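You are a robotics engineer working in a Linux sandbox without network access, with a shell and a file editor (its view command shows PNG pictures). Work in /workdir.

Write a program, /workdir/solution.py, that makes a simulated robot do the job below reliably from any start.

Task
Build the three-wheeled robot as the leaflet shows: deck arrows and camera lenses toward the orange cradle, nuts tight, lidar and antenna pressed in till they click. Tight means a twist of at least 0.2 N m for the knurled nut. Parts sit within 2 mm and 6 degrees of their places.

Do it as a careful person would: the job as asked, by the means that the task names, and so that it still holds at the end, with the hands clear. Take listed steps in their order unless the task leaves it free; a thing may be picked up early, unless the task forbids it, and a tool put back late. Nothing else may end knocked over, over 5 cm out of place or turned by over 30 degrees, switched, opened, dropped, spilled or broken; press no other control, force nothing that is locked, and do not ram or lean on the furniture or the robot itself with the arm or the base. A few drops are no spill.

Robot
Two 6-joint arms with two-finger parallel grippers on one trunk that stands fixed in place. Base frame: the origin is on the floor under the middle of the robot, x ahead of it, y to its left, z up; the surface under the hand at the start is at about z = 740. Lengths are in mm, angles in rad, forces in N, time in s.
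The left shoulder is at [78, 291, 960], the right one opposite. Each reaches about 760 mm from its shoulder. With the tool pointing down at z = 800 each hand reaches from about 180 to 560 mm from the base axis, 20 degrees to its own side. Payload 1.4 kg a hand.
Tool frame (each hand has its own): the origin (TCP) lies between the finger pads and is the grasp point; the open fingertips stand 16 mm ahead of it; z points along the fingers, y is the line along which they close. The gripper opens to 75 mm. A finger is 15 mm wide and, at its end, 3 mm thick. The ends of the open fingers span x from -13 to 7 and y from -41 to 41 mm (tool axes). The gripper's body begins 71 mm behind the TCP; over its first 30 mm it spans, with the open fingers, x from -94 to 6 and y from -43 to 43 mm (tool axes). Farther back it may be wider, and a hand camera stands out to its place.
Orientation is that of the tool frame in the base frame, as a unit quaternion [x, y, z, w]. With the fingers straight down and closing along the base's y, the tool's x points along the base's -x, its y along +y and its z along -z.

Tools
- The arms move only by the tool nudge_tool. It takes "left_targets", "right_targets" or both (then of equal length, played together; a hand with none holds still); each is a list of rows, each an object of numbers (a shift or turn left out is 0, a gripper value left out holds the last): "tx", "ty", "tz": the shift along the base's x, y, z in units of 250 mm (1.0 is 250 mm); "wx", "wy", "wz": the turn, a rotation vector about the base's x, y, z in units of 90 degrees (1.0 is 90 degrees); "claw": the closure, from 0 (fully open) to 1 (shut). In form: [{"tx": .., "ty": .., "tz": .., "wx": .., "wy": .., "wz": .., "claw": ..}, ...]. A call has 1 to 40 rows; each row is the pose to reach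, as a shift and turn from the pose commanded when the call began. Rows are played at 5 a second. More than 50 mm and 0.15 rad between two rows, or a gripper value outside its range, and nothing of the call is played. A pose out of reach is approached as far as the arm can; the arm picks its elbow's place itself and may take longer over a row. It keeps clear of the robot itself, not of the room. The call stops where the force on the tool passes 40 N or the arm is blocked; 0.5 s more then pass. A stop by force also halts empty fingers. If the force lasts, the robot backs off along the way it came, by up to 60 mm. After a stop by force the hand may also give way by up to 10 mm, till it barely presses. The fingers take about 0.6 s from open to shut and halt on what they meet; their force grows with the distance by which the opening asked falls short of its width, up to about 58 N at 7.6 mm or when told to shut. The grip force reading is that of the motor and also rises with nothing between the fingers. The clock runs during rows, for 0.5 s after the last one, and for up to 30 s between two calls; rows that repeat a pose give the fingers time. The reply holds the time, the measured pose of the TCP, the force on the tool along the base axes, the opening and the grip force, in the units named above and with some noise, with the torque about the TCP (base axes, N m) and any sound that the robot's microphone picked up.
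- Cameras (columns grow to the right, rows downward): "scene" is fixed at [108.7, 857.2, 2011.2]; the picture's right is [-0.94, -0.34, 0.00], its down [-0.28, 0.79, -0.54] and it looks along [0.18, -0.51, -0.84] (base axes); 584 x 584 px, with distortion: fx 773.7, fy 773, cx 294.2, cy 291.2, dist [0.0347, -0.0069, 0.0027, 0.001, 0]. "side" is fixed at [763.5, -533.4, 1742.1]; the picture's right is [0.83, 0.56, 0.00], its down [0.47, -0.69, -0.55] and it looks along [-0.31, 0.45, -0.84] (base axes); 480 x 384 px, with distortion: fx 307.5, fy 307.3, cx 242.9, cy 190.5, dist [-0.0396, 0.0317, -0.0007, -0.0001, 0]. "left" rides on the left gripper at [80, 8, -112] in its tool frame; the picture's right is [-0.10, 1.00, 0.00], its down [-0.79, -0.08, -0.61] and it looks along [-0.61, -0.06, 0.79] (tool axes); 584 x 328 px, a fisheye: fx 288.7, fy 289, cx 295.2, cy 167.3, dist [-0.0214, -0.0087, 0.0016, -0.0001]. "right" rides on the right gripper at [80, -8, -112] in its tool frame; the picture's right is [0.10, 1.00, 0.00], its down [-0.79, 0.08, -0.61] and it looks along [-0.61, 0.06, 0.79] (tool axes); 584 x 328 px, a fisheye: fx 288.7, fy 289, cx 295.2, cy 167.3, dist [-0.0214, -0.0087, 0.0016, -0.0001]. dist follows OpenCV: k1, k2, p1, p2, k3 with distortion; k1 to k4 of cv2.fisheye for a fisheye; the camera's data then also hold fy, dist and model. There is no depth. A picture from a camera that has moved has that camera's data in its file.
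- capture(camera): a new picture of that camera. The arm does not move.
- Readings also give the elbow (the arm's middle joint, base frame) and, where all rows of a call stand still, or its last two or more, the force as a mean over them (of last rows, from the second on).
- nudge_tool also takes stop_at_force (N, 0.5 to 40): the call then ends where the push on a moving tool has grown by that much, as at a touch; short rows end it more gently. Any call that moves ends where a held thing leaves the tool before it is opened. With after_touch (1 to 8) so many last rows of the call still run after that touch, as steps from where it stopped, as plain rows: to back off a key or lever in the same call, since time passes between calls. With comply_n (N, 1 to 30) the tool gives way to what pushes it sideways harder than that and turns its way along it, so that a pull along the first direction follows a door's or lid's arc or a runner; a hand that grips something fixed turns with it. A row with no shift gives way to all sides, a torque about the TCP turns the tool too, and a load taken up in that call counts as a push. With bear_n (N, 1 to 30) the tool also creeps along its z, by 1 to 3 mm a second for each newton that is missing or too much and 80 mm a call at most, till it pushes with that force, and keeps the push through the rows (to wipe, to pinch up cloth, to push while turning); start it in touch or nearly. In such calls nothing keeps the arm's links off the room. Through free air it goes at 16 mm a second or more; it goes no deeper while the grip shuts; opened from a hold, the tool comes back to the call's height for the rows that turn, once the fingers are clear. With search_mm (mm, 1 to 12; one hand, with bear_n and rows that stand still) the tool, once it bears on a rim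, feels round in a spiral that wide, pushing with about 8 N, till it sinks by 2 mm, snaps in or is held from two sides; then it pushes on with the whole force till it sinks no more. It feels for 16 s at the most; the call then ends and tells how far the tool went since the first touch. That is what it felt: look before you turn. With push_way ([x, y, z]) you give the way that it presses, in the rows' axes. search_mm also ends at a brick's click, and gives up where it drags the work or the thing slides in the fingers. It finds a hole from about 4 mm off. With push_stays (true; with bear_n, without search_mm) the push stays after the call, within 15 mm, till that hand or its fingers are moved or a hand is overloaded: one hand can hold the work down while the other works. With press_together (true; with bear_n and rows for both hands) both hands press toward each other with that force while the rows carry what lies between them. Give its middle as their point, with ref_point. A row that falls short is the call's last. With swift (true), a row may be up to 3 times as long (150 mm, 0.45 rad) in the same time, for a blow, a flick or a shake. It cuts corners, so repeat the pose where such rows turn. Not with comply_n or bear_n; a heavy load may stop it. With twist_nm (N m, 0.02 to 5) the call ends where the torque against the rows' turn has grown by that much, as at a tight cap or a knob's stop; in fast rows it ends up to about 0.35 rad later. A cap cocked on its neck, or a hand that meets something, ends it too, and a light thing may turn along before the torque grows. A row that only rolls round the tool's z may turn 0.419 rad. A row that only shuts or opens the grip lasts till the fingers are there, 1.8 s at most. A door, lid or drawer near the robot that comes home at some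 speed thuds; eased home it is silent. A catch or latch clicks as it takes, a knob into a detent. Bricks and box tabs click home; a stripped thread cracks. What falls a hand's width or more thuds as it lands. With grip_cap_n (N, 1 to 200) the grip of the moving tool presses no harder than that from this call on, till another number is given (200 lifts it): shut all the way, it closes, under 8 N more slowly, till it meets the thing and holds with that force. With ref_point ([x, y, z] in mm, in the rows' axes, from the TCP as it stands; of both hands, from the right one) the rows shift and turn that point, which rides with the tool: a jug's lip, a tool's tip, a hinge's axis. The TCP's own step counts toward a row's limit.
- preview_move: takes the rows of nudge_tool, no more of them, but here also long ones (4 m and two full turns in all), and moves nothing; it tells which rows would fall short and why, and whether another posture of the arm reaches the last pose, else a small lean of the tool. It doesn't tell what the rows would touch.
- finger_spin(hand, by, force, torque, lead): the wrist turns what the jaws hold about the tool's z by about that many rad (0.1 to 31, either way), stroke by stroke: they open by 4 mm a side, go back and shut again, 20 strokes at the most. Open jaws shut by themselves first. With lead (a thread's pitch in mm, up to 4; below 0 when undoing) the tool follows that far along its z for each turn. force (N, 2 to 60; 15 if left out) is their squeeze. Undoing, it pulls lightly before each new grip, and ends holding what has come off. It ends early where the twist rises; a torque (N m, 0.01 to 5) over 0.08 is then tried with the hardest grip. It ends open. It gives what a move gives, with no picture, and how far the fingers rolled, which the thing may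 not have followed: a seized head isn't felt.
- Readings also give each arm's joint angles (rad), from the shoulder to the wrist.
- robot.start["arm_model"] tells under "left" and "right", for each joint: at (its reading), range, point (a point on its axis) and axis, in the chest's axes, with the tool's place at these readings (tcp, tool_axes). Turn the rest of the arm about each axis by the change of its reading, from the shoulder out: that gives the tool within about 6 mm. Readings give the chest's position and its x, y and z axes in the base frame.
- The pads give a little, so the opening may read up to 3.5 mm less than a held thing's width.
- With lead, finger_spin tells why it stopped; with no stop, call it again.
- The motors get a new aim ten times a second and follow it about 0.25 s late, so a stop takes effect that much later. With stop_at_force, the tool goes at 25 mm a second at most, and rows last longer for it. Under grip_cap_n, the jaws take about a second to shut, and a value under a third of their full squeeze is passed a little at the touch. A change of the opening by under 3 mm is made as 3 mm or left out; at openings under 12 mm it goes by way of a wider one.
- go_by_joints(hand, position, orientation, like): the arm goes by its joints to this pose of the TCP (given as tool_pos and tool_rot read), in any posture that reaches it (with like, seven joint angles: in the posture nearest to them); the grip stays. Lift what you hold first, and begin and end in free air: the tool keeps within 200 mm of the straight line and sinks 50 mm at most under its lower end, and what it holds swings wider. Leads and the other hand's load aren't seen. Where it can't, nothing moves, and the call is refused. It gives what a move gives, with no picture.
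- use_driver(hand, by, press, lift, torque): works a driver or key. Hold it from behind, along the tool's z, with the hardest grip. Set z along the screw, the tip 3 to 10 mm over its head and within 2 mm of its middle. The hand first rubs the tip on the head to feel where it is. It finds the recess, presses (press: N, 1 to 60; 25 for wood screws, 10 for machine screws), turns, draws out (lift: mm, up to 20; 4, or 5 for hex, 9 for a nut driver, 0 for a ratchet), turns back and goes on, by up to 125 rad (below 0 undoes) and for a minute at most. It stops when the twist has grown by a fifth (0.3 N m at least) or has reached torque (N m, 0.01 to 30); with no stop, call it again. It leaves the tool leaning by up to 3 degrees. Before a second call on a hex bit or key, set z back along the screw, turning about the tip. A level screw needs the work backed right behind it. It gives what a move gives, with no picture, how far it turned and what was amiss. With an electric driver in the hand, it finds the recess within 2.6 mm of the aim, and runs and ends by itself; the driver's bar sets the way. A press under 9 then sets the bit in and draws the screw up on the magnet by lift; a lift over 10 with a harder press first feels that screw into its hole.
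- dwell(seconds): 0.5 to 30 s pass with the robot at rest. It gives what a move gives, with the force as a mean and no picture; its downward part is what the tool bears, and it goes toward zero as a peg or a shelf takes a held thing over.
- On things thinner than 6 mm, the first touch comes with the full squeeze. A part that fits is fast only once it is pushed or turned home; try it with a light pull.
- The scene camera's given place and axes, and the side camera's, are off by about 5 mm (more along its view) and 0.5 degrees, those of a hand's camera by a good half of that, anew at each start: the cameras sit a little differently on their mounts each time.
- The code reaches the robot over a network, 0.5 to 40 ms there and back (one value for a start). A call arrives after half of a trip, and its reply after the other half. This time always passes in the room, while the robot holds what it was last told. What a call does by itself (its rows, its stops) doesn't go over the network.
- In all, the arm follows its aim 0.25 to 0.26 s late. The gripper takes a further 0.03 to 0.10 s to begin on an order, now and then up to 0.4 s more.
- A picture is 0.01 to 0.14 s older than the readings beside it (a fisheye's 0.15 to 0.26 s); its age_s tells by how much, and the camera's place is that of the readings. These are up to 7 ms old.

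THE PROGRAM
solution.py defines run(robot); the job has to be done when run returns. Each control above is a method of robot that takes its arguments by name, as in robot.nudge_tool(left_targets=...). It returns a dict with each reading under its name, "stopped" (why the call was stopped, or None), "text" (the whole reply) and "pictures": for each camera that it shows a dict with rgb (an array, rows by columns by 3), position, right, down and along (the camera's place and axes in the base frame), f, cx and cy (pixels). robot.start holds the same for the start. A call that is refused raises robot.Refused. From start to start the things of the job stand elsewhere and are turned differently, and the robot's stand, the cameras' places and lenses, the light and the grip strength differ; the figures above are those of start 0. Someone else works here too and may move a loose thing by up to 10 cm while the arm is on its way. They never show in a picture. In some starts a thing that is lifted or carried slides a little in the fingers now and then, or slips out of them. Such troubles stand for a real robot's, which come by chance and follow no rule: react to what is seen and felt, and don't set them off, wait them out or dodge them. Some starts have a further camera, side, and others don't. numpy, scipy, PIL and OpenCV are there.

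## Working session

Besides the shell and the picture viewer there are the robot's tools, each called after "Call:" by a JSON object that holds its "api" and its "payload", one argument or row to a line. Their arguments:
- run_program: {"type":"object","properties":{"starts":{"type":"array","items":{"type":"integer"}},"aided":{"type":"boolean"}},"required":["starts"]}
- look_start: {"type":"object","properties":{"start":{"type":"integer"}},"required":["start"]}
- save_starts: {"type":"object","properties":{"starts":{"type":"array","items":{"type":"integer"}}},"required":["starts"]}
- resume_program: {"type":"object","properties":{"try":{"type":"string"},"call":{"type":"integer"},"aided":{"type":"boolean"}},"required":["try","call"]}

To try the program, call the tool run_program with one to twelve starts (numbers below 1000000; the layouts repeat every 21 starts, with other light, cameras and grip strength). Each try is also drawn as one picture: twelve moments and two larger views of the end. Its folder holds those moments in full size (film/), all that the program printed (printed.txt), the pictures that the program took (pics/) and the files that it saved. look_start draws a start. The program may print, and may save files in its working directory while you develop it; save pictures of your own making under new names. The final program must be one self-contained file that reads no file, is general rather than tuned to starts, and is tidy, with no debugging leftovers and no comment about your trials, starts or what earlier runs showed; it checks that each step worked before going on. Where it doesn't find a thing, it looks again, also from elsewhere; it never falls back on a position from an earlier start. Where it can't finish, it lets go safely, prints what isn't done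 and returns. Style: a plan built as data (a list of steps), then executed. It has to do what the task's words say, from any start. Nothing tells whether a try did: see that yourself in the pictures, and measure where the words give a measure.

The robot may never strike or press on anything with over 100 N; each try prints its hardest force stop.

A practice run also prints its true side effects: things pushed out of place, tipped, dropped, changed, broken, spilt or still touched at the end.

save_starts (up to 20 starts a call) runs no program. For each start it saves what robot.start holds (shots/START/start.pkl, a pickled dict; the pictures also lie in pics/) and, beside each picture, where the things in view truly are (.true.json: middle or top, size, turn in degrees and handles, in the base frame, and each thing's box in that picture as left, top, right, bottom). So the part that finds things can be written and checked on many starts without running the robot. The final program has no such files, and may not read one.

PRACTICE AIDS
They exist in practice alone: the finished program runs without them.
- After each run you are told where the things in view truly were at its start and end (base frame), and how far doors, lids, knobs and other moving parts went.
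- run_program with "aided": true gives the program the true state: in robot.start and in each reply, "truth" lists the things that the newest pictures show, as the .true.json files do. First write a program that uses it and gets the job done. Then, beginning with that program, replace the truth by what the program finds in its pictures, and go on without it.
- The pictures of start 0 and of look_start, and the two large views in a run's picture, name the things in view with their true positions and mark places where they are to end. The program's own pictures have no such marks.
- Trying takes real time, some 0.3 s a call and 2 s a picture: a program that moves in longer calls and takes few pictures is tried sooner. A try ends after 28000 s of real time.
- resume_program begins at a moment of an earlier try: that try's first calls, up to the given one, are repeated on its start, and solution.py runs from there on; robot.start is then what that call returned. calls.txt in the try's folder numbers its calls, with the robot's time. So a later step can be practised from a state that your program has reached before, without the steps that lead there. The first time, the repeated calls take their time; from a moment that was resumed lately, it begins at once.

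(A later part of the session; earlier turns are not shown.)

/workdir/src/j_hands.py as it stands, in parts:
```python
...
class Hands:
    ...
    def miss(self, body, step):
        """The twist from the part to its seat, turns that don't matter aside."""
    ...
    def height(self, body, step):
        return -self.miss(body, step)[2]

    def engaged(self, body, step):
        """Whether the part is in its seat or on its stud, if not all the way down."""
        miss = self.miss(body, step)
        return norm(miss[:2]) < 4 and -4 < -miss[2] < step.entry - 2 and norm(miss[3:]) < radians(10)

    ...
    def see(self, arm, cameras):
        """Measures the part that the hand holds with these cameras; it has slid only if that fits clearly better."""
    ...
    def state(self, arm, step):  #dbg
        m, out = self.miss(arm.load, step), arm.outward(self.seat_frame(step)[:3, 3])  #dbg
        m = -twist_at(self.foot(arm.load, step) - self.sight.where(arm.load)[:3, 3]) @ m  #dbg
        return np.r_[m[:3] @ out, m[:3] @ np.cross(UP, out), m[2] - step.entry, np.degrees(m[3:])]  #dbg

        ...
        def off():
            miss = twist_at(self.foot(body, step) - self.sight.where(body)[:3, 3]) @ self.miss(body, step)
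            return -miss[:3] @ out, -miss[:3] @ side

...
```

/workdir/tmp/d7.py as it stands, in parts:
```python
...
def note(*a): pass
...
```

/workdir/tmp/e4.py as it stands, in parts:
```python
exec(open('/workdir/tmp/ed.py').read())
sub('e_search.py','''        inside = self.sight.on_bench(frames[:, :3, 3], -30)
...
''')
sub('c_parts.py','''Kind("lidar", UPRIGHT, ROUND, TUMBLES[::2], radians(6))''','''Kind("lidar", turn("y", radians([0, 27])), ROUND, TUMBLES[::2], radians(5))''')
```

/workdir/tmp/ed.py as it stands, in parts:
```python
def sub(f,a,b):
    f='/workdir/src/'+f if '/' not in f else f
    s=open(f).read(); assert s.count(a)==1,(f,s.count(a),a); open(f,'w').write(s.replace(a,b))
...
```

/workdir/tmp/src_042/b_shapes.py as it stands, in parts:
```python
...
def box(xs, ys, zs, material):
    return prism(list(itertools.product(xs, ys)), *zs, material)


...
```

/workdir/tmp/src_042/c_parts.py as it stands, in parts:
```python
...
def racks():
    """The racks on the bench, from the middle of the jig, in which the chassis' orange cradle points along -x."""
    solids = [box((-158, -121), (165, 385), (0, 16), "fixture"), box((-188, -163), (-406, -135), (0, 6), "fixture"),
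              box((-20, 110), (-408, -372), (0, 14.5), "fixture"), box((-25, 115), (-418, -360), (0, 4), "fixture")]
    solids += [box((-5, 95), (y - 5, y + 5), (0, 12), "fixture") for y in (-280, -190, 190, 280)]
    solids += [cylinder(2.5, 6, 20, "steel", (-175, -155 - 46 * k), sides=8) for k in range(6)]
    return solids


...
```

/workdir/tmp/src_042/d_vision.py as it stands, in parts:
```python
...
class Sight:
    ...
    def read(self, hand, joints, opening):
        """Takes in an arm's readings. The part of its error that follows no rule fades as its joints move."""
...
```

View /workdir/tmp/a.png

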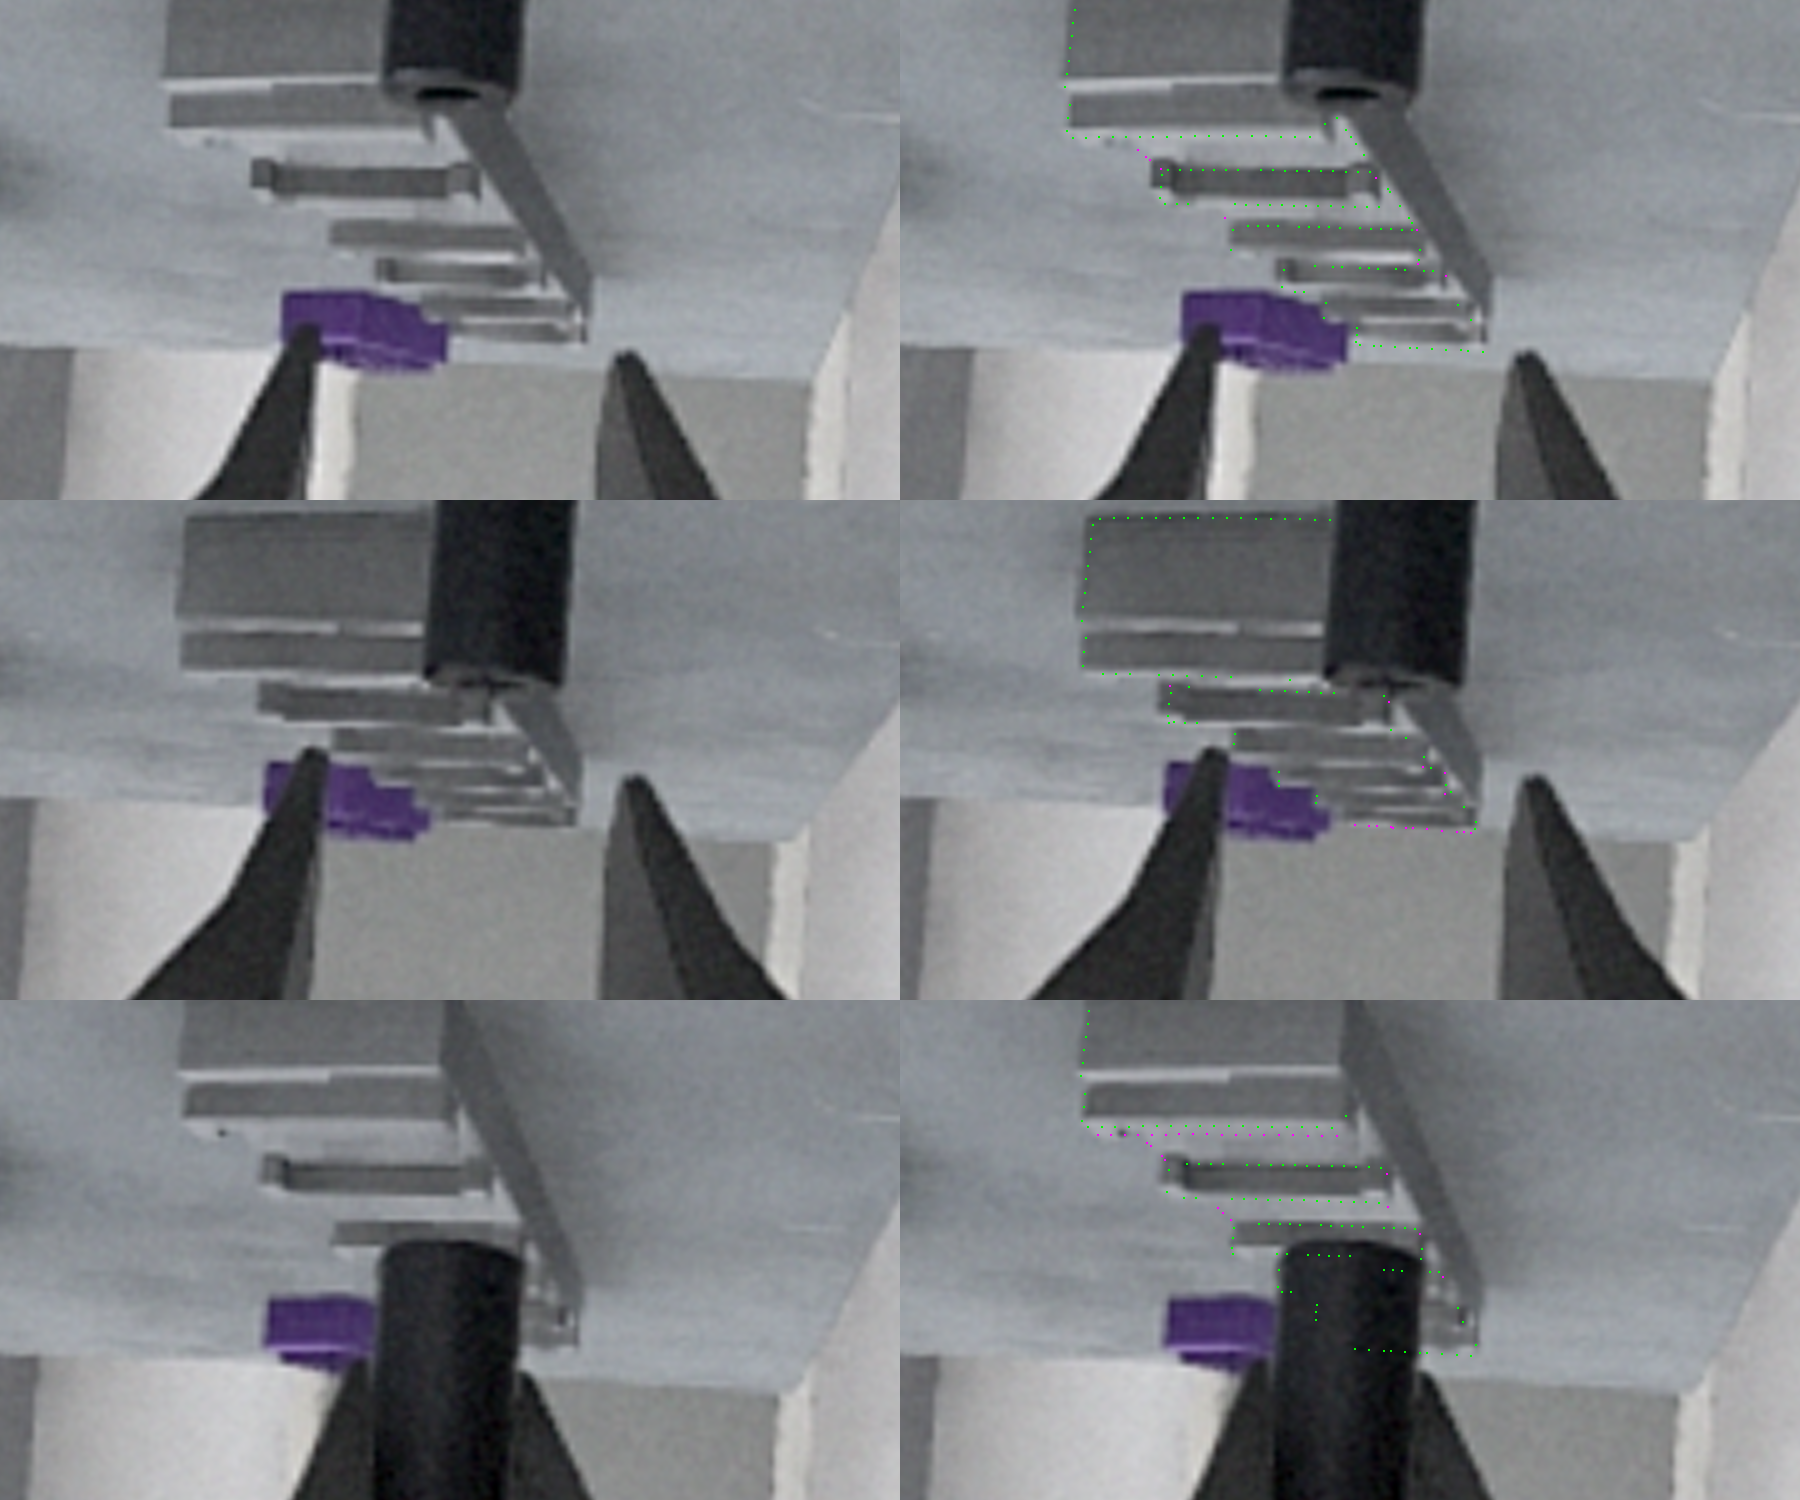

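```bash
cd /workdir && cat > tmp/e1.py <<'EOF'
exec(open('/workdir/tmp/ed.py').read())
sub('c_parts.py','''    solids += [box((-5, 95), (y - 5''','''    solids += [box((-158, -121), (y + side * 18.7, y + side * 22.7), (16, 22), "fixture")
               for y in (190, 275, 360) for side in (-1, 1)]
    solids += [box((-5, 95), (y - 5''')
EOF
python tmp/e1.py; sed -n 272,328p src/j_hands.py; awk '/STEP 18/{p=1} p' runs/042_start272/notes.txt | grep -v " fit \|candidate\|found \|TEXT" | sed 's/  */ /g' | cut -c1-170 | sed -n 1,150p
```

```text
        """Rubs the part from side to side under a light push, and outward, till it sinks this deep under the level it rides on."""
        body, foot = arm.load, self.foot(arm.load, step)
        out, slopes = arm.outward(foot), arm.jacobian(foot)
        side = np.cross(UP, out)
        ways = np.array([np.r_[out, 0, 0, 0], np.r_[side, 0, 0, 0], np.r_[UP, 0, 0, 0], np.r_[0, 0, 0, UP]]) @ slopes
        outward, across, about = np.zeros((3, 6))
        outward[1:3], across[0] = np.linalg.solve(ways[[0, 2], 1:3], (1, 0)), 1 / ways[1, 0]
        about[[0, 5]] = np.linalg.solve(ways[[1, 3]][:, [0, 5]], (0, 1)) * (step.kind in DECKS)

        def off():
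            miss = twist_at(self.foot(body, step) - self.sight.where(body)[:3, 3]) @ self.miss(body, step)
            return -miss[:3] @ out, -miss[:3] @ side

        press, clicks = arm.friction.lag(arm.joints, 1)[1] + radians(0.45), self.rig.clicks
        aim = arm.reading + arm.friction.lag(arm.joints, np.array([0, 0, -0.8 * bool(advance), 0, 0, 0]))
        aim += slopes[2] * -2 / 1000 / STIFFNESS - off()[1] * across
        swing, last, heights = 7, off(), [self.height(body, step)]
        for count in range(24):
            aloft = bool(advance) and heights[-1] > level + 0.5
            if aloft and count > 3 and heights[-3] - heights[-1] < 0.5:
                level, aloft, press = heights[-1], False, press - radians(0.24)
            press += radians(0.12) * (aloft and count > 0)
            fall = np.clip(heights[-1] - level - 0.5, 0, 6) if aloft else 1.5 * (heights[-1] < step.entry - 1.8)
            aim[1] = arm.reading[1] + press + fall / -ways[2, 1]
            aim += outward * advance * (np.clip(-2.5 - last[0], 0, 2) + (not aloft))
            arm.send([aim + (-1) ** count * swing * across + (-1) ** (count // 2) * radians(2) * about * (not aloft)], pace=4)
            now = off()
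            heights.append(self.height(body, step))
            note("  rub", count, self.state(arm, step), "swing", swing, "lag", np.degrees(arm.aim - arm.reading))  #dbg
            if heights[-1] < level - depth or self.rig.clicks > clicks:
                return norm(now) < 5
            if now[0] > 3 or not advance and count > 4:
                break
            swing, last = np.clip(swing + 0.4 * (5.5 - abs(now[1] - last[1])) * (count > 0), 4, 12), now
        return False

    def insert(self, arm, step, move):
        """Carries the part over its seat and gets it started there; gives the cameras that see this."""
        body, drop = arm.load, (move.target - self.seat_frame(step))[2, 3]
        way = arm.joints_for(shift(z=np.linspace(step.entry + 14 - drop, 0, 4)) @ self.tool_for(body, move.target))
        if not np.isfinite(way).all():
            raise Trouble(f"the {body.name} is not held so that it reaches its seat")
        travel(arm, way[0])
        self.see(arm, [arm.hand])
        cameras = self.watch(arm, step, way[1:])
        for attempt in range(4):
            self.approach(arm, step, cameras)
            caught = self.rub(arm, step, step.entry, step.catch, 0.6)
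            self.eyes.jostle(0.3, 0.5)
            if caught:
                return cameras
            self.see(arm, cameras); note("missed", self.state(arm, step))  #dbg
            arm.follow(arm.line(shift(z=step.entry + 8 - self.height(body, step)) @ arm.tool), pace=8, touching=True)
            self.see(arm, cameras)
        raise Trouble(f"the {body.name} does not go into its seat")

    def lower(self, arm, step, height, cameras):
[1303 3770s] === STEP 18 stereo
[1306 3774s] face -1.00 -0.15 0.70 [-154.92 -15.74 156.45]
[1306 3774s] plan stereo direct 1.65 best 1.65 pick 0.30 seat 0.83
[1306 3774s] move right 22.60 True [519.35 30.86 858.53] [ -7.67 44.55 107.96 1.83 47.59 56.01] [ 25.35 53.69 59.81 36.62 -45.08 -49.54]
[1317 3783s] pick miss [ 4.61 -3.6 0.37 0.84 0.97 0.39] above 20.92 opening 37.60
[1322 3787s] gripped 23.00 22.60 57.00
[1325 3791s] see (0.86) 3.56 0.80
[1325 3791s] see (0.88) 4.19 0.81
[1325 3791s] see (0.82) 13.08 0.60
[1328 3800s] see (0.66) 3.13 0.60
[1328 3800s] see (0.58) 4.72 0.51
[1328 3801s] see (0.00) 0.00 0.30
[1330 3806s] hover [-3.93 -0.59 11.91 0.31 1.78 1.46]
[1332 3811s] doubt right 0.30 (0.44 0.44 0.69) [ 0. 0. 16820.56] (0.44 0.62)
[1333 3815s] see (0.65 0.52) 4.07 0.52
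[1333 3815s] see (0.56 0.64) 4.59 0.53
[1333 3815s] see (0.63 0.52) 4.04 0.51
[1333 3815s] see (0.59 0.65) 5.12 0.54
[1333 3816s] see (0.00 0.58) 5.09 0.40
[1333 3816s] see (0.57 0.64) 5.33 0.52
[1337 3830s] approach [-0.65 -0.86 5.15 -1.22 3.94 1.17] lean [-1.27 4.1 0. ]
[1338 3834s] rub 0 [ 1.83 1.72 1.39 -1.78 4.19 2.31] swing 7 lag [ 0.4 -2.84 7.81 -4.19 0.72 1.32]
[1339 3845s] rub 1 [ 2.91 1.37 -0.14 0.19 5.26 2.78] swing 7.00 lag [-0.16 -0.47 9.84 -4.98 3.26 1.67]
[1340 3852s] rub 2 [ 2.68 5.42 -0.08 0.51 5.72 3.23] swing 9.06 lag [ 1.15 0.46 11.01 -5.86 3.79 1.66]
[1341 3858s] rub 3 [2.46 2.35 0.79 1.8 6.8 2.98] swing 9.64 lag [ 0.13 -0.07 12.91 -7.04 5.46 1.45]
[1342 3866s] rub 4 [3.05 6.23 1.09 2.25 7.16 3.21] swing 10.61 lag [ 1.87 0.61 13.26 -7.07 5.98 1.03]
[1345 3874s] see (0.70 0.53) 1.21 0.61
[1345 3874s] see (0.53 0.72) 1.06 0.62
[1345 3874s] see (0.74 0.52) 1.38 0.63
[1345 3874s] see (0.55 0.71) 1.31 0.62
[1345 3875s] see (0.00 0.53) 1.89 0.41
[1345 3875s] see (0.53 0.73) 1.39 0.62
[1345 3875s] missed [5.42 4.26 3.2 4.11 8.67 3.31]
[1346 3891s] TROUBLE the right arm was stopped: right hand out of reach, approached as far as the arm can 
[1352 3918s] see (0.71) 0.35 0.71
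[1352 3918s] see (0.76) 6.98 0.64
[1352 3918s] see (0.00) 0.00 0.30
[1355 3926s] see (0.82) 1.83 0.79
[1355 3926s] see (0.84) 2.88 0.79
[1355 3926s] see (0.65) 12.33 0.44
[1357 3929s] set down [ 0.19 -1.55 0.84 -0.29 0.14 0.12]
[1362 3934s] doubt right 0.30 (0.60 0.69 0.64) [2387.29 1719.57 290.55] (0.50 0.56)
[1362 3934s] plan stereo direct 2.59 best 2.59 pick 0.84 seat 0.83
[1362 3934s] move right 22.60 True [519.43 29.58 858.5 ] [54.51 49.21 96.01 27.27 52.22 79.3 ] [ 25.4 52.79 61.11 36.43 -45. -50.05]
[1370 3940s] pick miss [ 4.09 -1.19 1.35 0.19 0.07 -0.61] above 19.04 opening 38.60
[1373 3942s] gripped 23.00 22.60 57.10
[1376 3946s] see (0.86) 2.69 0.81
[1376 3946s] see (0.88) 7.38 0.76
[1376 3946s] see (0.82) 3.57 0.76
[1379 3953s] see (0.61) 3.31 0.55
[1379 3954s] see (0.83) 7.81 0.70
[1379 3954s] see (0.00) 0.00 0.30
[1381 3959s] hover [-7.5 1.22 12.55 -1.73 4.14 -0.19]
[1384 3961s] see (0.85 0.00) 0.97 0.67
[1384 3961s] see (0.45 0.69) 2.46 0.56
[1384 3961s] see (0.85 0.00) 1.67 0.66
[1384 3962s] see (0.69 0.68) 7.26 0.56
[1384 3962s] see (0.00 0.71) 7.52 0.45
[1384 3963s] see (0.71 0.65) 7.46 0.56
[1385 3965s] approach [-3.38 0.47 6.6 -1.38 4. 0.14] lean [-1.32 4.09 0. ]
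[1386 3968s] rub 0 [-4.79 3.47 0.76 -1.68 4.61 0.4 ] swing 7 lag [ 0.29 1.4 -0.57 0.75 0.5 -0.05]
[1387 3973s] rub 1 [-4.82 -3.95 0.37 -1.69 4.72 -0.34] swing 7.00 lag [-0.3 1.41 -0.66 0.52 0.5 -0.03]
[1388 3979s] rub 2 [-4.47 -0.69 0.5 -1.69 4.69 -0.01] swing 6.24 lag [ 0.59 1.6 -1.1 0.49 0.49 -0.05]
[1389 3984s] rub 3 [-2.9 -3.66 0.24 -1.72 4.74 -0.28] swing 7.13 lag [-0.43 0.99 -0.43 -0.18 0.48 -0.03]
[1390 3987s] rub 4 [-2.72 -0.07 0.39 -1.69 4.68 0.09] swing 8.15 lag [ 0.67 1.52 -0.77 -0.07 0.5 -0.04]
[1391 3992s] rub 5 [-1.95 -6.43 0.35 -1.66 4.72 -0.59] swing 8.91 lag [-0.33 1.19 -0.51 -0.27 0.48 -0.14]
[1392 3995s] rub 6 [-1.49 1. 0.41 -1.66 4.55 0.22] swing 8.57 lag [ 0.56 1.44 -0.71 -0.18 0.49 -0.04]
[1393 4000s] rub 7 [-0.32 -5.99 0.1 -1.67 4.52 -0.48] swing 7.80 lag [-0.33 1.02 -0.18 -0.49 0.4 -0.04]
[1394 4006s] rub 8 [-0.19 -1.49 -0.55 -1.7 4.49 -0.03] swing 7.21 lag [ 0.61 1.41 -0.48 -0.35 0.38 -0.04]
[1395 4012s] rub 9 [ 0.61 -4.61 -1.09 -1.68 4.47 -0.32] swing 7.61 lag [-0.5 1.16 -0.25 -0.46 0.38 -0.03]
[1396 4019s] rub 10 [ 1.01 0.51 -0.95 -1.63 4.32 0.19] swing 8.56 lag [ 0.52 1.55 -0.68 -0.18 0.39 -0.04]
[1397 4025s] rub 11 [ 1.57 -3.74 -0.87 -1.61 4.35 -0.27] swing 8.71 lag [-0.71 1.22 -0.45 -0.35 0.36 -0.14]
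[1398 4031s] rub 12 [ 1.36 0.22 -0.93 -1.64 4.38 0.12] swing 9.21 lag [ 0.6 1.46 -0.7 -0.36 0.38 -0.14]
[1399 4038s] rub 13 [ 2.47 -2.65 -0.98 -1.66 4.29 -0.17] swing 9.83 lag [-1. 1.13 -0.31 -0.58 0.27 -0.15]
[1400 4045s] rub 14 [ 3.49 3.95 -0.49 -1.55 3.99 0.51] swing 10.88 lag [ 0.34 1.54 -0.67 -0.17 0.28 -0.15]
[1403 4051s] see (0.52 0.00) 0.97 0.42
[1403 4051s] see (0.00 0.52) 0.97 0.42
[1403 4051s] see (0.52 0.00) 1.43 0.41
[1403 4051s] see (0.67 0.80) 6.81 0.62
[1403 4052s] see (0.00 0.61) 6.55 0.39
[1403 4052s] see (0.62 0.66) 6.77 0.53
[1403 4052s] missed [ 7.04 10.51 -0.97 3.13 4.39 0.18]
[1407 4066s] see (0.69 0.75) 0.80 0.71
[1407 4066s] see (0.76 0.68) 0.58 0.71
[1407 4066s] see (0.72 0.75) 1.67 0.71
[1407 4066s] see (0.78 0.63) 1.05 0.69
[1407 4067s] see (0.55 0.00) 45.61 0.21
[1407 4067s] see (0.78 0.66) 1.06 0.71
[1408 4069s] hover [-6.39 0.4 14.67 -0.88 3.72 0.19]
[1411 4072s] see (0.70 0.69) 1.19 0.67
[1411 4072s] see (0.75 0.69) 1.36 0.70
[1411 4072s] see (0.72 0.72) 1.51 0.69
[1411 4072s] see (0.78 0.71) 1.63 0.72
[1411 4073s] see (0.00 0.80) 2.49 0.61
[1411 4073s] see (0.79 0.73) 1.49 0.73
[1412 4076s] approach [-4.26 1.31 6.2 -1.24 4.27 -0.02] lean [-1.3 4.1 0. ]
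[1413 4078s] rub 0 [-5.76 3.54 -0.12 -1.57 4.92 0.16] swing 7 lag [ 0.32 1.52 -0.82 0.64 0.59 -0.06]
[1414 4084s] rub 1 [-2.94 -1.52 0.39 -1.41 4.64 -0.29] swing 7.00 lag [-0.54 0.93 0.04 0.24 0.59 -0.06]
[1415 4088s] rub 2 [-3.06 2.16 -0.07 -1.5 4.63 0.08] swing 7.17 lag [ 0.4 1.48 -0.35 0.27 0.49 -0.04]
[1416 4094s] rub 3 [-2.93 -1.11 0.26 -1.41 4.65 -0.25] swing 7.90 lag [-0.68 1.47 -0.57 0.25 0.59 -0.06]
[1417 4101s] rub 4 [-1.97 1.83 -0.48 -1.25 4.52 0.08] swing 8.80 lag [ 0.64 1.38 -0.98 0.63 0.71 -0.06]
[1418 4107s] rub 5 [-2.05 -1.63 0.24 -1.42 4.74 -0.27] swing 9.82 lag [-0.83 0.88 0.15 -0.47 0.58 -0.04]
[1419 4114s] rub 6 [-1.35 1.78 -0.26 -1.37 4.61 0.08] swing 10.64 lag [ 0.78 1.39 -0.18 -0.17 0.6 -0.06]
[1420 4121s] rub 7 [-1.81 -1.49 -0.05 -1.37 4.87 -0.29] swing 11.47 lag [-0.98 1.19 0.14 -0.68 0.7 -0.12]
[1421 4129s] rub 8 [-1.4 2.27 0.03 -1.33 4.85 0.03] swing 12.00 lag [ 0.9 1.41 -0.06 -0.55 0.72 -0.23]
[1422 4137s] rub 9 [-1.86 -1.62 -0.43 -1.06 5.23 -0.3 ] swing 12.00 lag [-0.89 1.15 0.03 -0.83 1.15 -0.23]
[1423 4144s] rub 10 [-1.58 2.54 -0.29 -1.05 5.16 0.12] swing 12.00 lag [ 1. 1.43 -0.16 -0.77 1.15 -0.23]
[1424 4151s] rub 11 [-1.44 -0.37 0.39 -1.05 5.31 -0.24] swing 12.00 lag [-1.03 1.14 0.33 -1.26 1.16 -0.34]
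[1425 4158s] rub 12 [-1.21 2.65 0.06 -0.96 5.38 0. ] swing 12.00 lag [ 1.03 1.39 0.03 -1.08 1.27 -0.46]
[1426 4166s] rub 13 [-1.27 -0.79 0.1 -0.93 5.44 -0.38] swing 12.00 lag [-0.93 1.42 -0.17 -1.08 1.29 -0.52]
[1427 4173s] rub 14 [-1.3 2.6 0.1 -0.86 5.49 -0.02] swing 12.00 lag [ 1.09 1.4 -0.38 -1.07 1.4 -0.52]
[1428 4181s] rub 15 [-1.3 -0.9 0.04 -0.86 5.49 -0.37] swing 12.00 lag [-0.9 1.41 -0.59 -1.07 1.37 -0.52]
[1429 4189s] rub 16 [-1.35 3.16 0.39 -0.9 5.48 0.03] swing 12.00 lag [ 1.01 1.42 -0.67 -1.18 1.37 -0.51]
[1430 4197s] rub 17 [-1.12 -0.86 0.14 -0.92 5.47 -0.38] swing 12.00 lag [-0.93 1.31 -0.71 -1.25 1.28 -0.52]
[1431 4205s] rub 18 [-1.11 3.23 0.51 -0.93 5.44 0.03] swing 12.00 lag [ 0.98 1.46 -0.91 -1.26 1.28 -0.52]
[1432 4214s] rub 19 [-1.44 0.41 1.51 -1.15 5.86 -0.35] swing 12.00 lag [-1.09 0.37 0.8 -2.78 1.17 -0.63]
[1433 4222s] rub 20 [-1.18 3.17 0.42 -0.66 6.17 -0.16] swing 12.00 lag [ 1.19 0.99 -0.13 -2.04 1.79 -0.92]
[1434 4230s] rub 21 [-1.11 -0.26 0.85 -0.67 6.12 -0.52] swing 12.00 lag [-0.85 0.98 -0.32 -2.06 1.7 -0.93]
[1435 4237s] rub 22 [-0.97 3.35 1.05 -0.63 6.12 -0.15] swing 12.00 lag [ 1.13 0.91 -0.43 -2.07 1.8 -0.93]
[1436 4245s] rub 23 [-1.11 -0.31 0.4 -0.72 6.27 -0.6 ] swing 12.00 lag [-0.84 0.75 -0.3 -2.27 1.68 -1.03]
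[1439 4252s] see (0.76 0.62) 0.43 0.69
[1439 4252s] see (0.70 0.76) 0.27 0.73
[1439 4252s] see (0.80 0.64) 0.72 0.72
[1439 4252s] see (0.72 0.77) 0.37 0.74
[1439 4253s] see (0.00 0.59) 2.27 0.45
[1439 4253s] see (0.61 0.50) 1.54 0.54
[1439 4253s] missed [-0.21 -0.64 -2.33 -0.7 6.89 -1.22]
[1443 4265s] see (0.59 0.68) 0.59 0.63
[1443 4265s] see (0.73 0.49) 0.54 0.62
[1443 4265s] see (0.56 0.66) 0.86 0.60
[1443 4265s] see (0.75 0.50) 0.85 0.64
[1443 4266s] see (0.00 0.77) 1.52 0.60
[1443 4266s] see (0.76 0.53) 0.96 0.65
[1444 4269s] hover [-7.4 0.09 16.14 -1.15 3.92 -0.02]
[1447 4272s] see (0.63 0.74) 0.87 0.67
[1447 4272s] see (0.74 0.62) 0.74 0.68
[1447 4272s] see (0.69 0.42) 5.28 0.50
[1447 4272s] see (0.76 0.62) 1.22 0.68
[1447 4273s] see (0.00 0.74) 1.65 0.57
[1447 4273s] see (0.74 0.67) 1.35 0.69
[1448 4276s] approach [-3.43 1.46 7.95 -1.25 4.07 0.2 ] lean [-1.3 4.1 0. ]
[1449 4277s] rub 0 [-3.81 2.59 2.79 -1.44 4.47 0.3 ] swing 7 lag [ 0.45 1.56 -0.56 0.74 0.64 -0.07]
[1450 4281s] rub 1 [-4.35 0.28 -0.13 -1.59 4.82 0.05] swing 7.00 lag [-0.65 1.46 -0.55 0.46 0.63 -0.06]
[1451 4286s] rub 2 [-3.59 3.79 -0.01 -1.58 4.74 0.41] swing 8.27 lag [ 0.46 1.63 -0.74 0.32 0.63 -0.08]
[1452 4292s] rub 3 [-2.35 -0.48 -0.06 -1.61 4.96 -0.05] swing 9.07 lag [-0.78 0.8 0.65 -0.75 0.64 -0.17]
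[1453 4299s] rub 4 [-0.99 2.15 -0.39 -1.35 4.73 0.27] swing 9.56 lag [ 0.79 1.58 0.26 -0.17 0.86 -0.18]
[1454 4306s] rub 5 [-1.09 -1.66 -1.1 -1.26 4.84 -0.03] swing 10.71 lag [-0.77 1.43 0.26 -0.32 1.05 -0.07]
[1455 4313s] rub 6 [-0.84 2.46 -0.84 -0.98 5.03 0.27] swing 11.38 lag [ 1.06 1.62 -0.12 -0.04 1.38 -0.35]
[1456 4320s] rub 7 [-0.49 -0.63 -0.45 -0.99 5.06 0.01] swing 11.93 lag [-0.91 1.29 0.45 -0.63 1.37 -0.29]
[1457 4327s] rub 8 [-0.59 2.54 -0.7 -1.02 5.09 0.32] swing 12.00 lag [ 1.1 1.59 0.23 -0.63 1.38 -0.29]
```

```bash
cd /workdir && for d in runs/04[0-2]_*; do awk -v d=$(basename $d) '/=== STEP/{k=$NF} /missed/{print d,k,$0}' $d/notes.txt; done | sed 's/  */ /g' | cut -c1-120; for d in runs/04[0-2]_*; do grep -c "approach" $d/notes.txt; done | paste -sd+ | bc
```

```text
041_start211 drive [205 480s] missed [-2.45 9.78 -0.4 5.25 2.32 1.53]
041_start211 drive [241 553s] missed [-2.98 10. -0.6 5.64 2.86 0.6 ]
041_start211 upper [686 1523s] missed [ 4.72 -8.15 2.33 0.83 0.59 -2.14]
041_start217 drive [165 414s] missed [ 2.52 3.02 1.09 -5.15 1.09 0.67]
041_start218 drive [110 349s] missed [-2.02 4.18 -0.37 5.32 3.76 -0.22]
041_start220 drive [113 315s] missed [-0.33 -0.43 -6.23 3.77 4.86 0.22]
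041_start220 drive [418 793s] missed [-6.11 0.66 -4.99 -6.52 1.8 0.4 ]
041_start220 drive [760 1360s] missed [-4.67 1.7 -5.37 5.94 1.02 -0.26]
041_start222 long [586 1331s] missed [-4.07 -8.88 -4.98 0.84 -3.65 0. ]
041_start222 long [614 1451s] missed [ 2.73 -5.49 2.31 3.04 -1.96 0. ]
041_start222 upper [678 1674s] missed [ 4.32 -7.38 1.52 0.55 0.62 -2.38]
041_start225 drive [236 532s] missed [-0.56 0.21 -1.46 5.27 1.26 -0.39]
041_start225 drive [261 583s] missed [-0.92 0.29 -3.49 5.57 1.18 0. ]
041_start225 battery [518 1113s] missed [ 0.49 0.95 -2.95 0.72 3.43 0.03]
041_start227 short [323 712s] missed [ 2.86 -11.92 -3.56 2.72 -4.02 -0. ]
041_start229 drive [182 426s] missed [-2.17 0.96 -0.14 -2.62 1.24 -1.04]
041_start229 drive [247 543s] missed [4.78 1.72 5.04 4.12 0.44 0.82]
041_start229 computer [549 1034s] missed [12.51 1.18 5.66 1.81 3.33 0.45]
041_start229 computer [562 1059s] missed [4.23 0.26 6.39 2.22 4.1 0.04]
042_start253 upper [633 1406s] missed [ 4.48 -4.62 2.34 0.96 0.65 -1.82]
042_start253 nut [877 2260s] missed [ 3.62 -2.27 1.02 2.41 -2.1 0.02]
042_start256 drive [178 393s] missed [-4.54 -0.05 -0.49 -5.31 3.34 -0.21]
042_start261 drive [298 520s] missed [ 2.72 -2.82 3.21 -5.67 0.32 -0.19]
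042_start261 short [471 775s] missed [ 4.54 -1.98 0.46 -3.9 -5.54 -0.02]
042_start261 stereo [2087 5288s] missed [ 2.66 2.48 11.37 -0.28 4.22 0.92]
042_start262 lower [413 830s] missed [ 3.77 9.01 1.62 0.07 -0.1 -0.33]
042_start265 drive [161 360s] missed [-0.8 -1.02 -0.31 -4.7 1.11 0.37]
042_start265 drive [197 436s] missed [-4.05 1.27 0.05 -4.6 2.47 1.23]
042_start265 drive [233 511s] missed [-3.98 1.43 -0.6 -2.72 4.74 2.54]
042_start265 nut [1144 3098s] missed [-1.47 -9.58 -4.09 1.51 -4.42 0.01]
042_start265 nut [1172 3178s] missed [ 3.53 -6.84 4.91 2.01 -5.47 0.01]
042_start265 nut [1196 3256s] missed [ -2.15 -11.01 -5.24 1.74 -4.57 0.01]
042_start265 nut [1222 3358s] missed [ 2.63 -12.99 -4.38 2.55 -5.41 0.01]
042_start265 lidar [1607 4595s] missed [ 3.82 -5.38 9.85 -3.97 0.14 -0. ]
042_start267 short [440 767s] missed [ 5.32 -0. 0.89 -2.41 -4.39 -0. ]
042_start267 long [770 1378s] missed [ 5.59 0.8 1.64 2.89 -0.85 -0. ]
042_start267 long [788 1409s] missed [ 4.63 0.66 0.81 3.18 -1.92 -0. ]
042_start269 drive [181 375s] missed [ 0.26 -0.7 0.45 -4.29 1.29 -0.77]
042_start272 drive [171 385s] missed [-4.07 0.06 -0.44 -4.89 2.75 0.56]
042_start272 stereo [1345 3875s] missed [5.42 4.26 3.2 4.11 8.67 3.31]
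042_start272 stereo [1403 4052s] missed [ 7.04 10.51 -0.97 3.13 4.39 0.18]
042_start272 stereo [1439 4253s] missed [-0.21 -0.64 -2.33 -0.7 6.89 -1.22]
042_start272 stereo [1475 4446s] missed [-0.59 1.01 -2.6 1.87 9.64 -0.42]
042_start272 stereo [1511 4647s] missed [ 0.38 -0.74 -5.3 -1.7 6.78 -2.28]
042_start272 stereo [1569 4809s] missed [ 2.95 0.47 2.04 -1.13 4.29 0.56]
042_start272 stereo [1592 4895s] missed [ 3.68 5.29 1.22 -1.03 3.91 0.65]
042_start272 stereo [1609 4948s] missed [ 4.52 0.5 1.3 -0.79 3.01 0.24]
042_start272 stereo [1633 5043s] missed [ 4.86 -9.13 1.16 -0.28 3.83 -0.96]
042_start272 stereo [1700 5302s] missed [-0.42 -1.86 -2.12 -1.94 5.92 -1.94]
042_start272 stereo [1723 5406s] missed [ 5.38 8.1 0.75 -0.04 4.45 1.71]
042_start272 stereo [1759 5591s] missed [ 0.03 -0.38 -3.19 0.95 7.15 -1.57]
042_start272 stereo [1795 5784s] missed [-0.03 -1.5 -3.06 -0.67 6.85 -2.11]
042_start272 stereo [1862 6042s] missed [-0.79 -0.13 -2.59 -0.08 8.24 -0.49]
042_start272 stereo [1879 6110s] missed [ 4.26 -1.87 0.23 -0.65 4.63 0.18]
042_start272 stereo [1915 6306s] missed [-0.62 -0.19 -2.25 0.38 6.85 -0.06]awk: fatal: cannot open file `runs/041_start228/notes.txt' for reading: No such file or directory
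bash: bc: command not found
grep: runs/041_start228/notes.txt: No such file or directory
```

```bash
cd /workdir && cat > tmp/e1.py <<'EOF'
exec(open('/workdir/tmp/ed.py').read())
sub('j_hands.py','''            self.see(arm, cameras); note("missed", self.state(arm, step))  #dbg
''','''            self.see(arm, cameras)
            note("missed", self.state(arm, step))  #dbg
            if self.engaged(body, step) and norm(self.miss(body, step)[:2]) < 2.5:
                return cameras
''')
sub('j_hands.py','''        swing, last, heights = 7, off(), [self.height(body, step)]
''','''        swing, last, heights, outs = 7, off(), [self.height(body, step)], [-np.inf] * 8
''')
sub('j_hands.py','''            if now[0] > 3 or not advance and count > 4:
                break
''','''            outs.append(-np.inf if aloft else now[0])
            if now[0] > 3 or now[0] < outs[-9] + 0.6 or not advance and count > 4:
                break
''')
EOF
python tmp/e1.py; cat dev/m_full.py dev/build.py; rm -rf tmp/src_045; cp -r src tmp/src_045; python dev/build.py dev/m_full.py TIME_CAP=7000 MAX_MISHAPS=7; df -h /workdir | tail -1; du -sh runs
```

```text
def dev_main(robot): _final_run(robot)
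#!/usr/bin/env python
"""build.py            -> final solution.py (no #dbg lines)
build.py MAIN.py [k=v] -> dev solution.py with tail and dev_main from MAIN.py"""
import sys,glob,re
src="\n\n".join(open(f).read().strip("\n")+"\n" for f in sorted(glob.glob('/workdir/src/*.py')))
if len(sys.argv)<2:
    src="".join(l for l in src.splitlines(True) if not l.rstrip().endswith('#dbg'))
else:
    src+=open('/workdir/dev/tail.py').read()+"\n"+open(sys.argv[1]).read()+"\n"+"".join(a+"\n" for a in sys.argv[2:])
compile(src,'solution.py','exec')
open('/workdir/solution.py','w').write(src); print('built',src.count("\n"),'lines')
built 2825 lines
/dev/vda        252G   16G   66G  20% /
14G	runs
```

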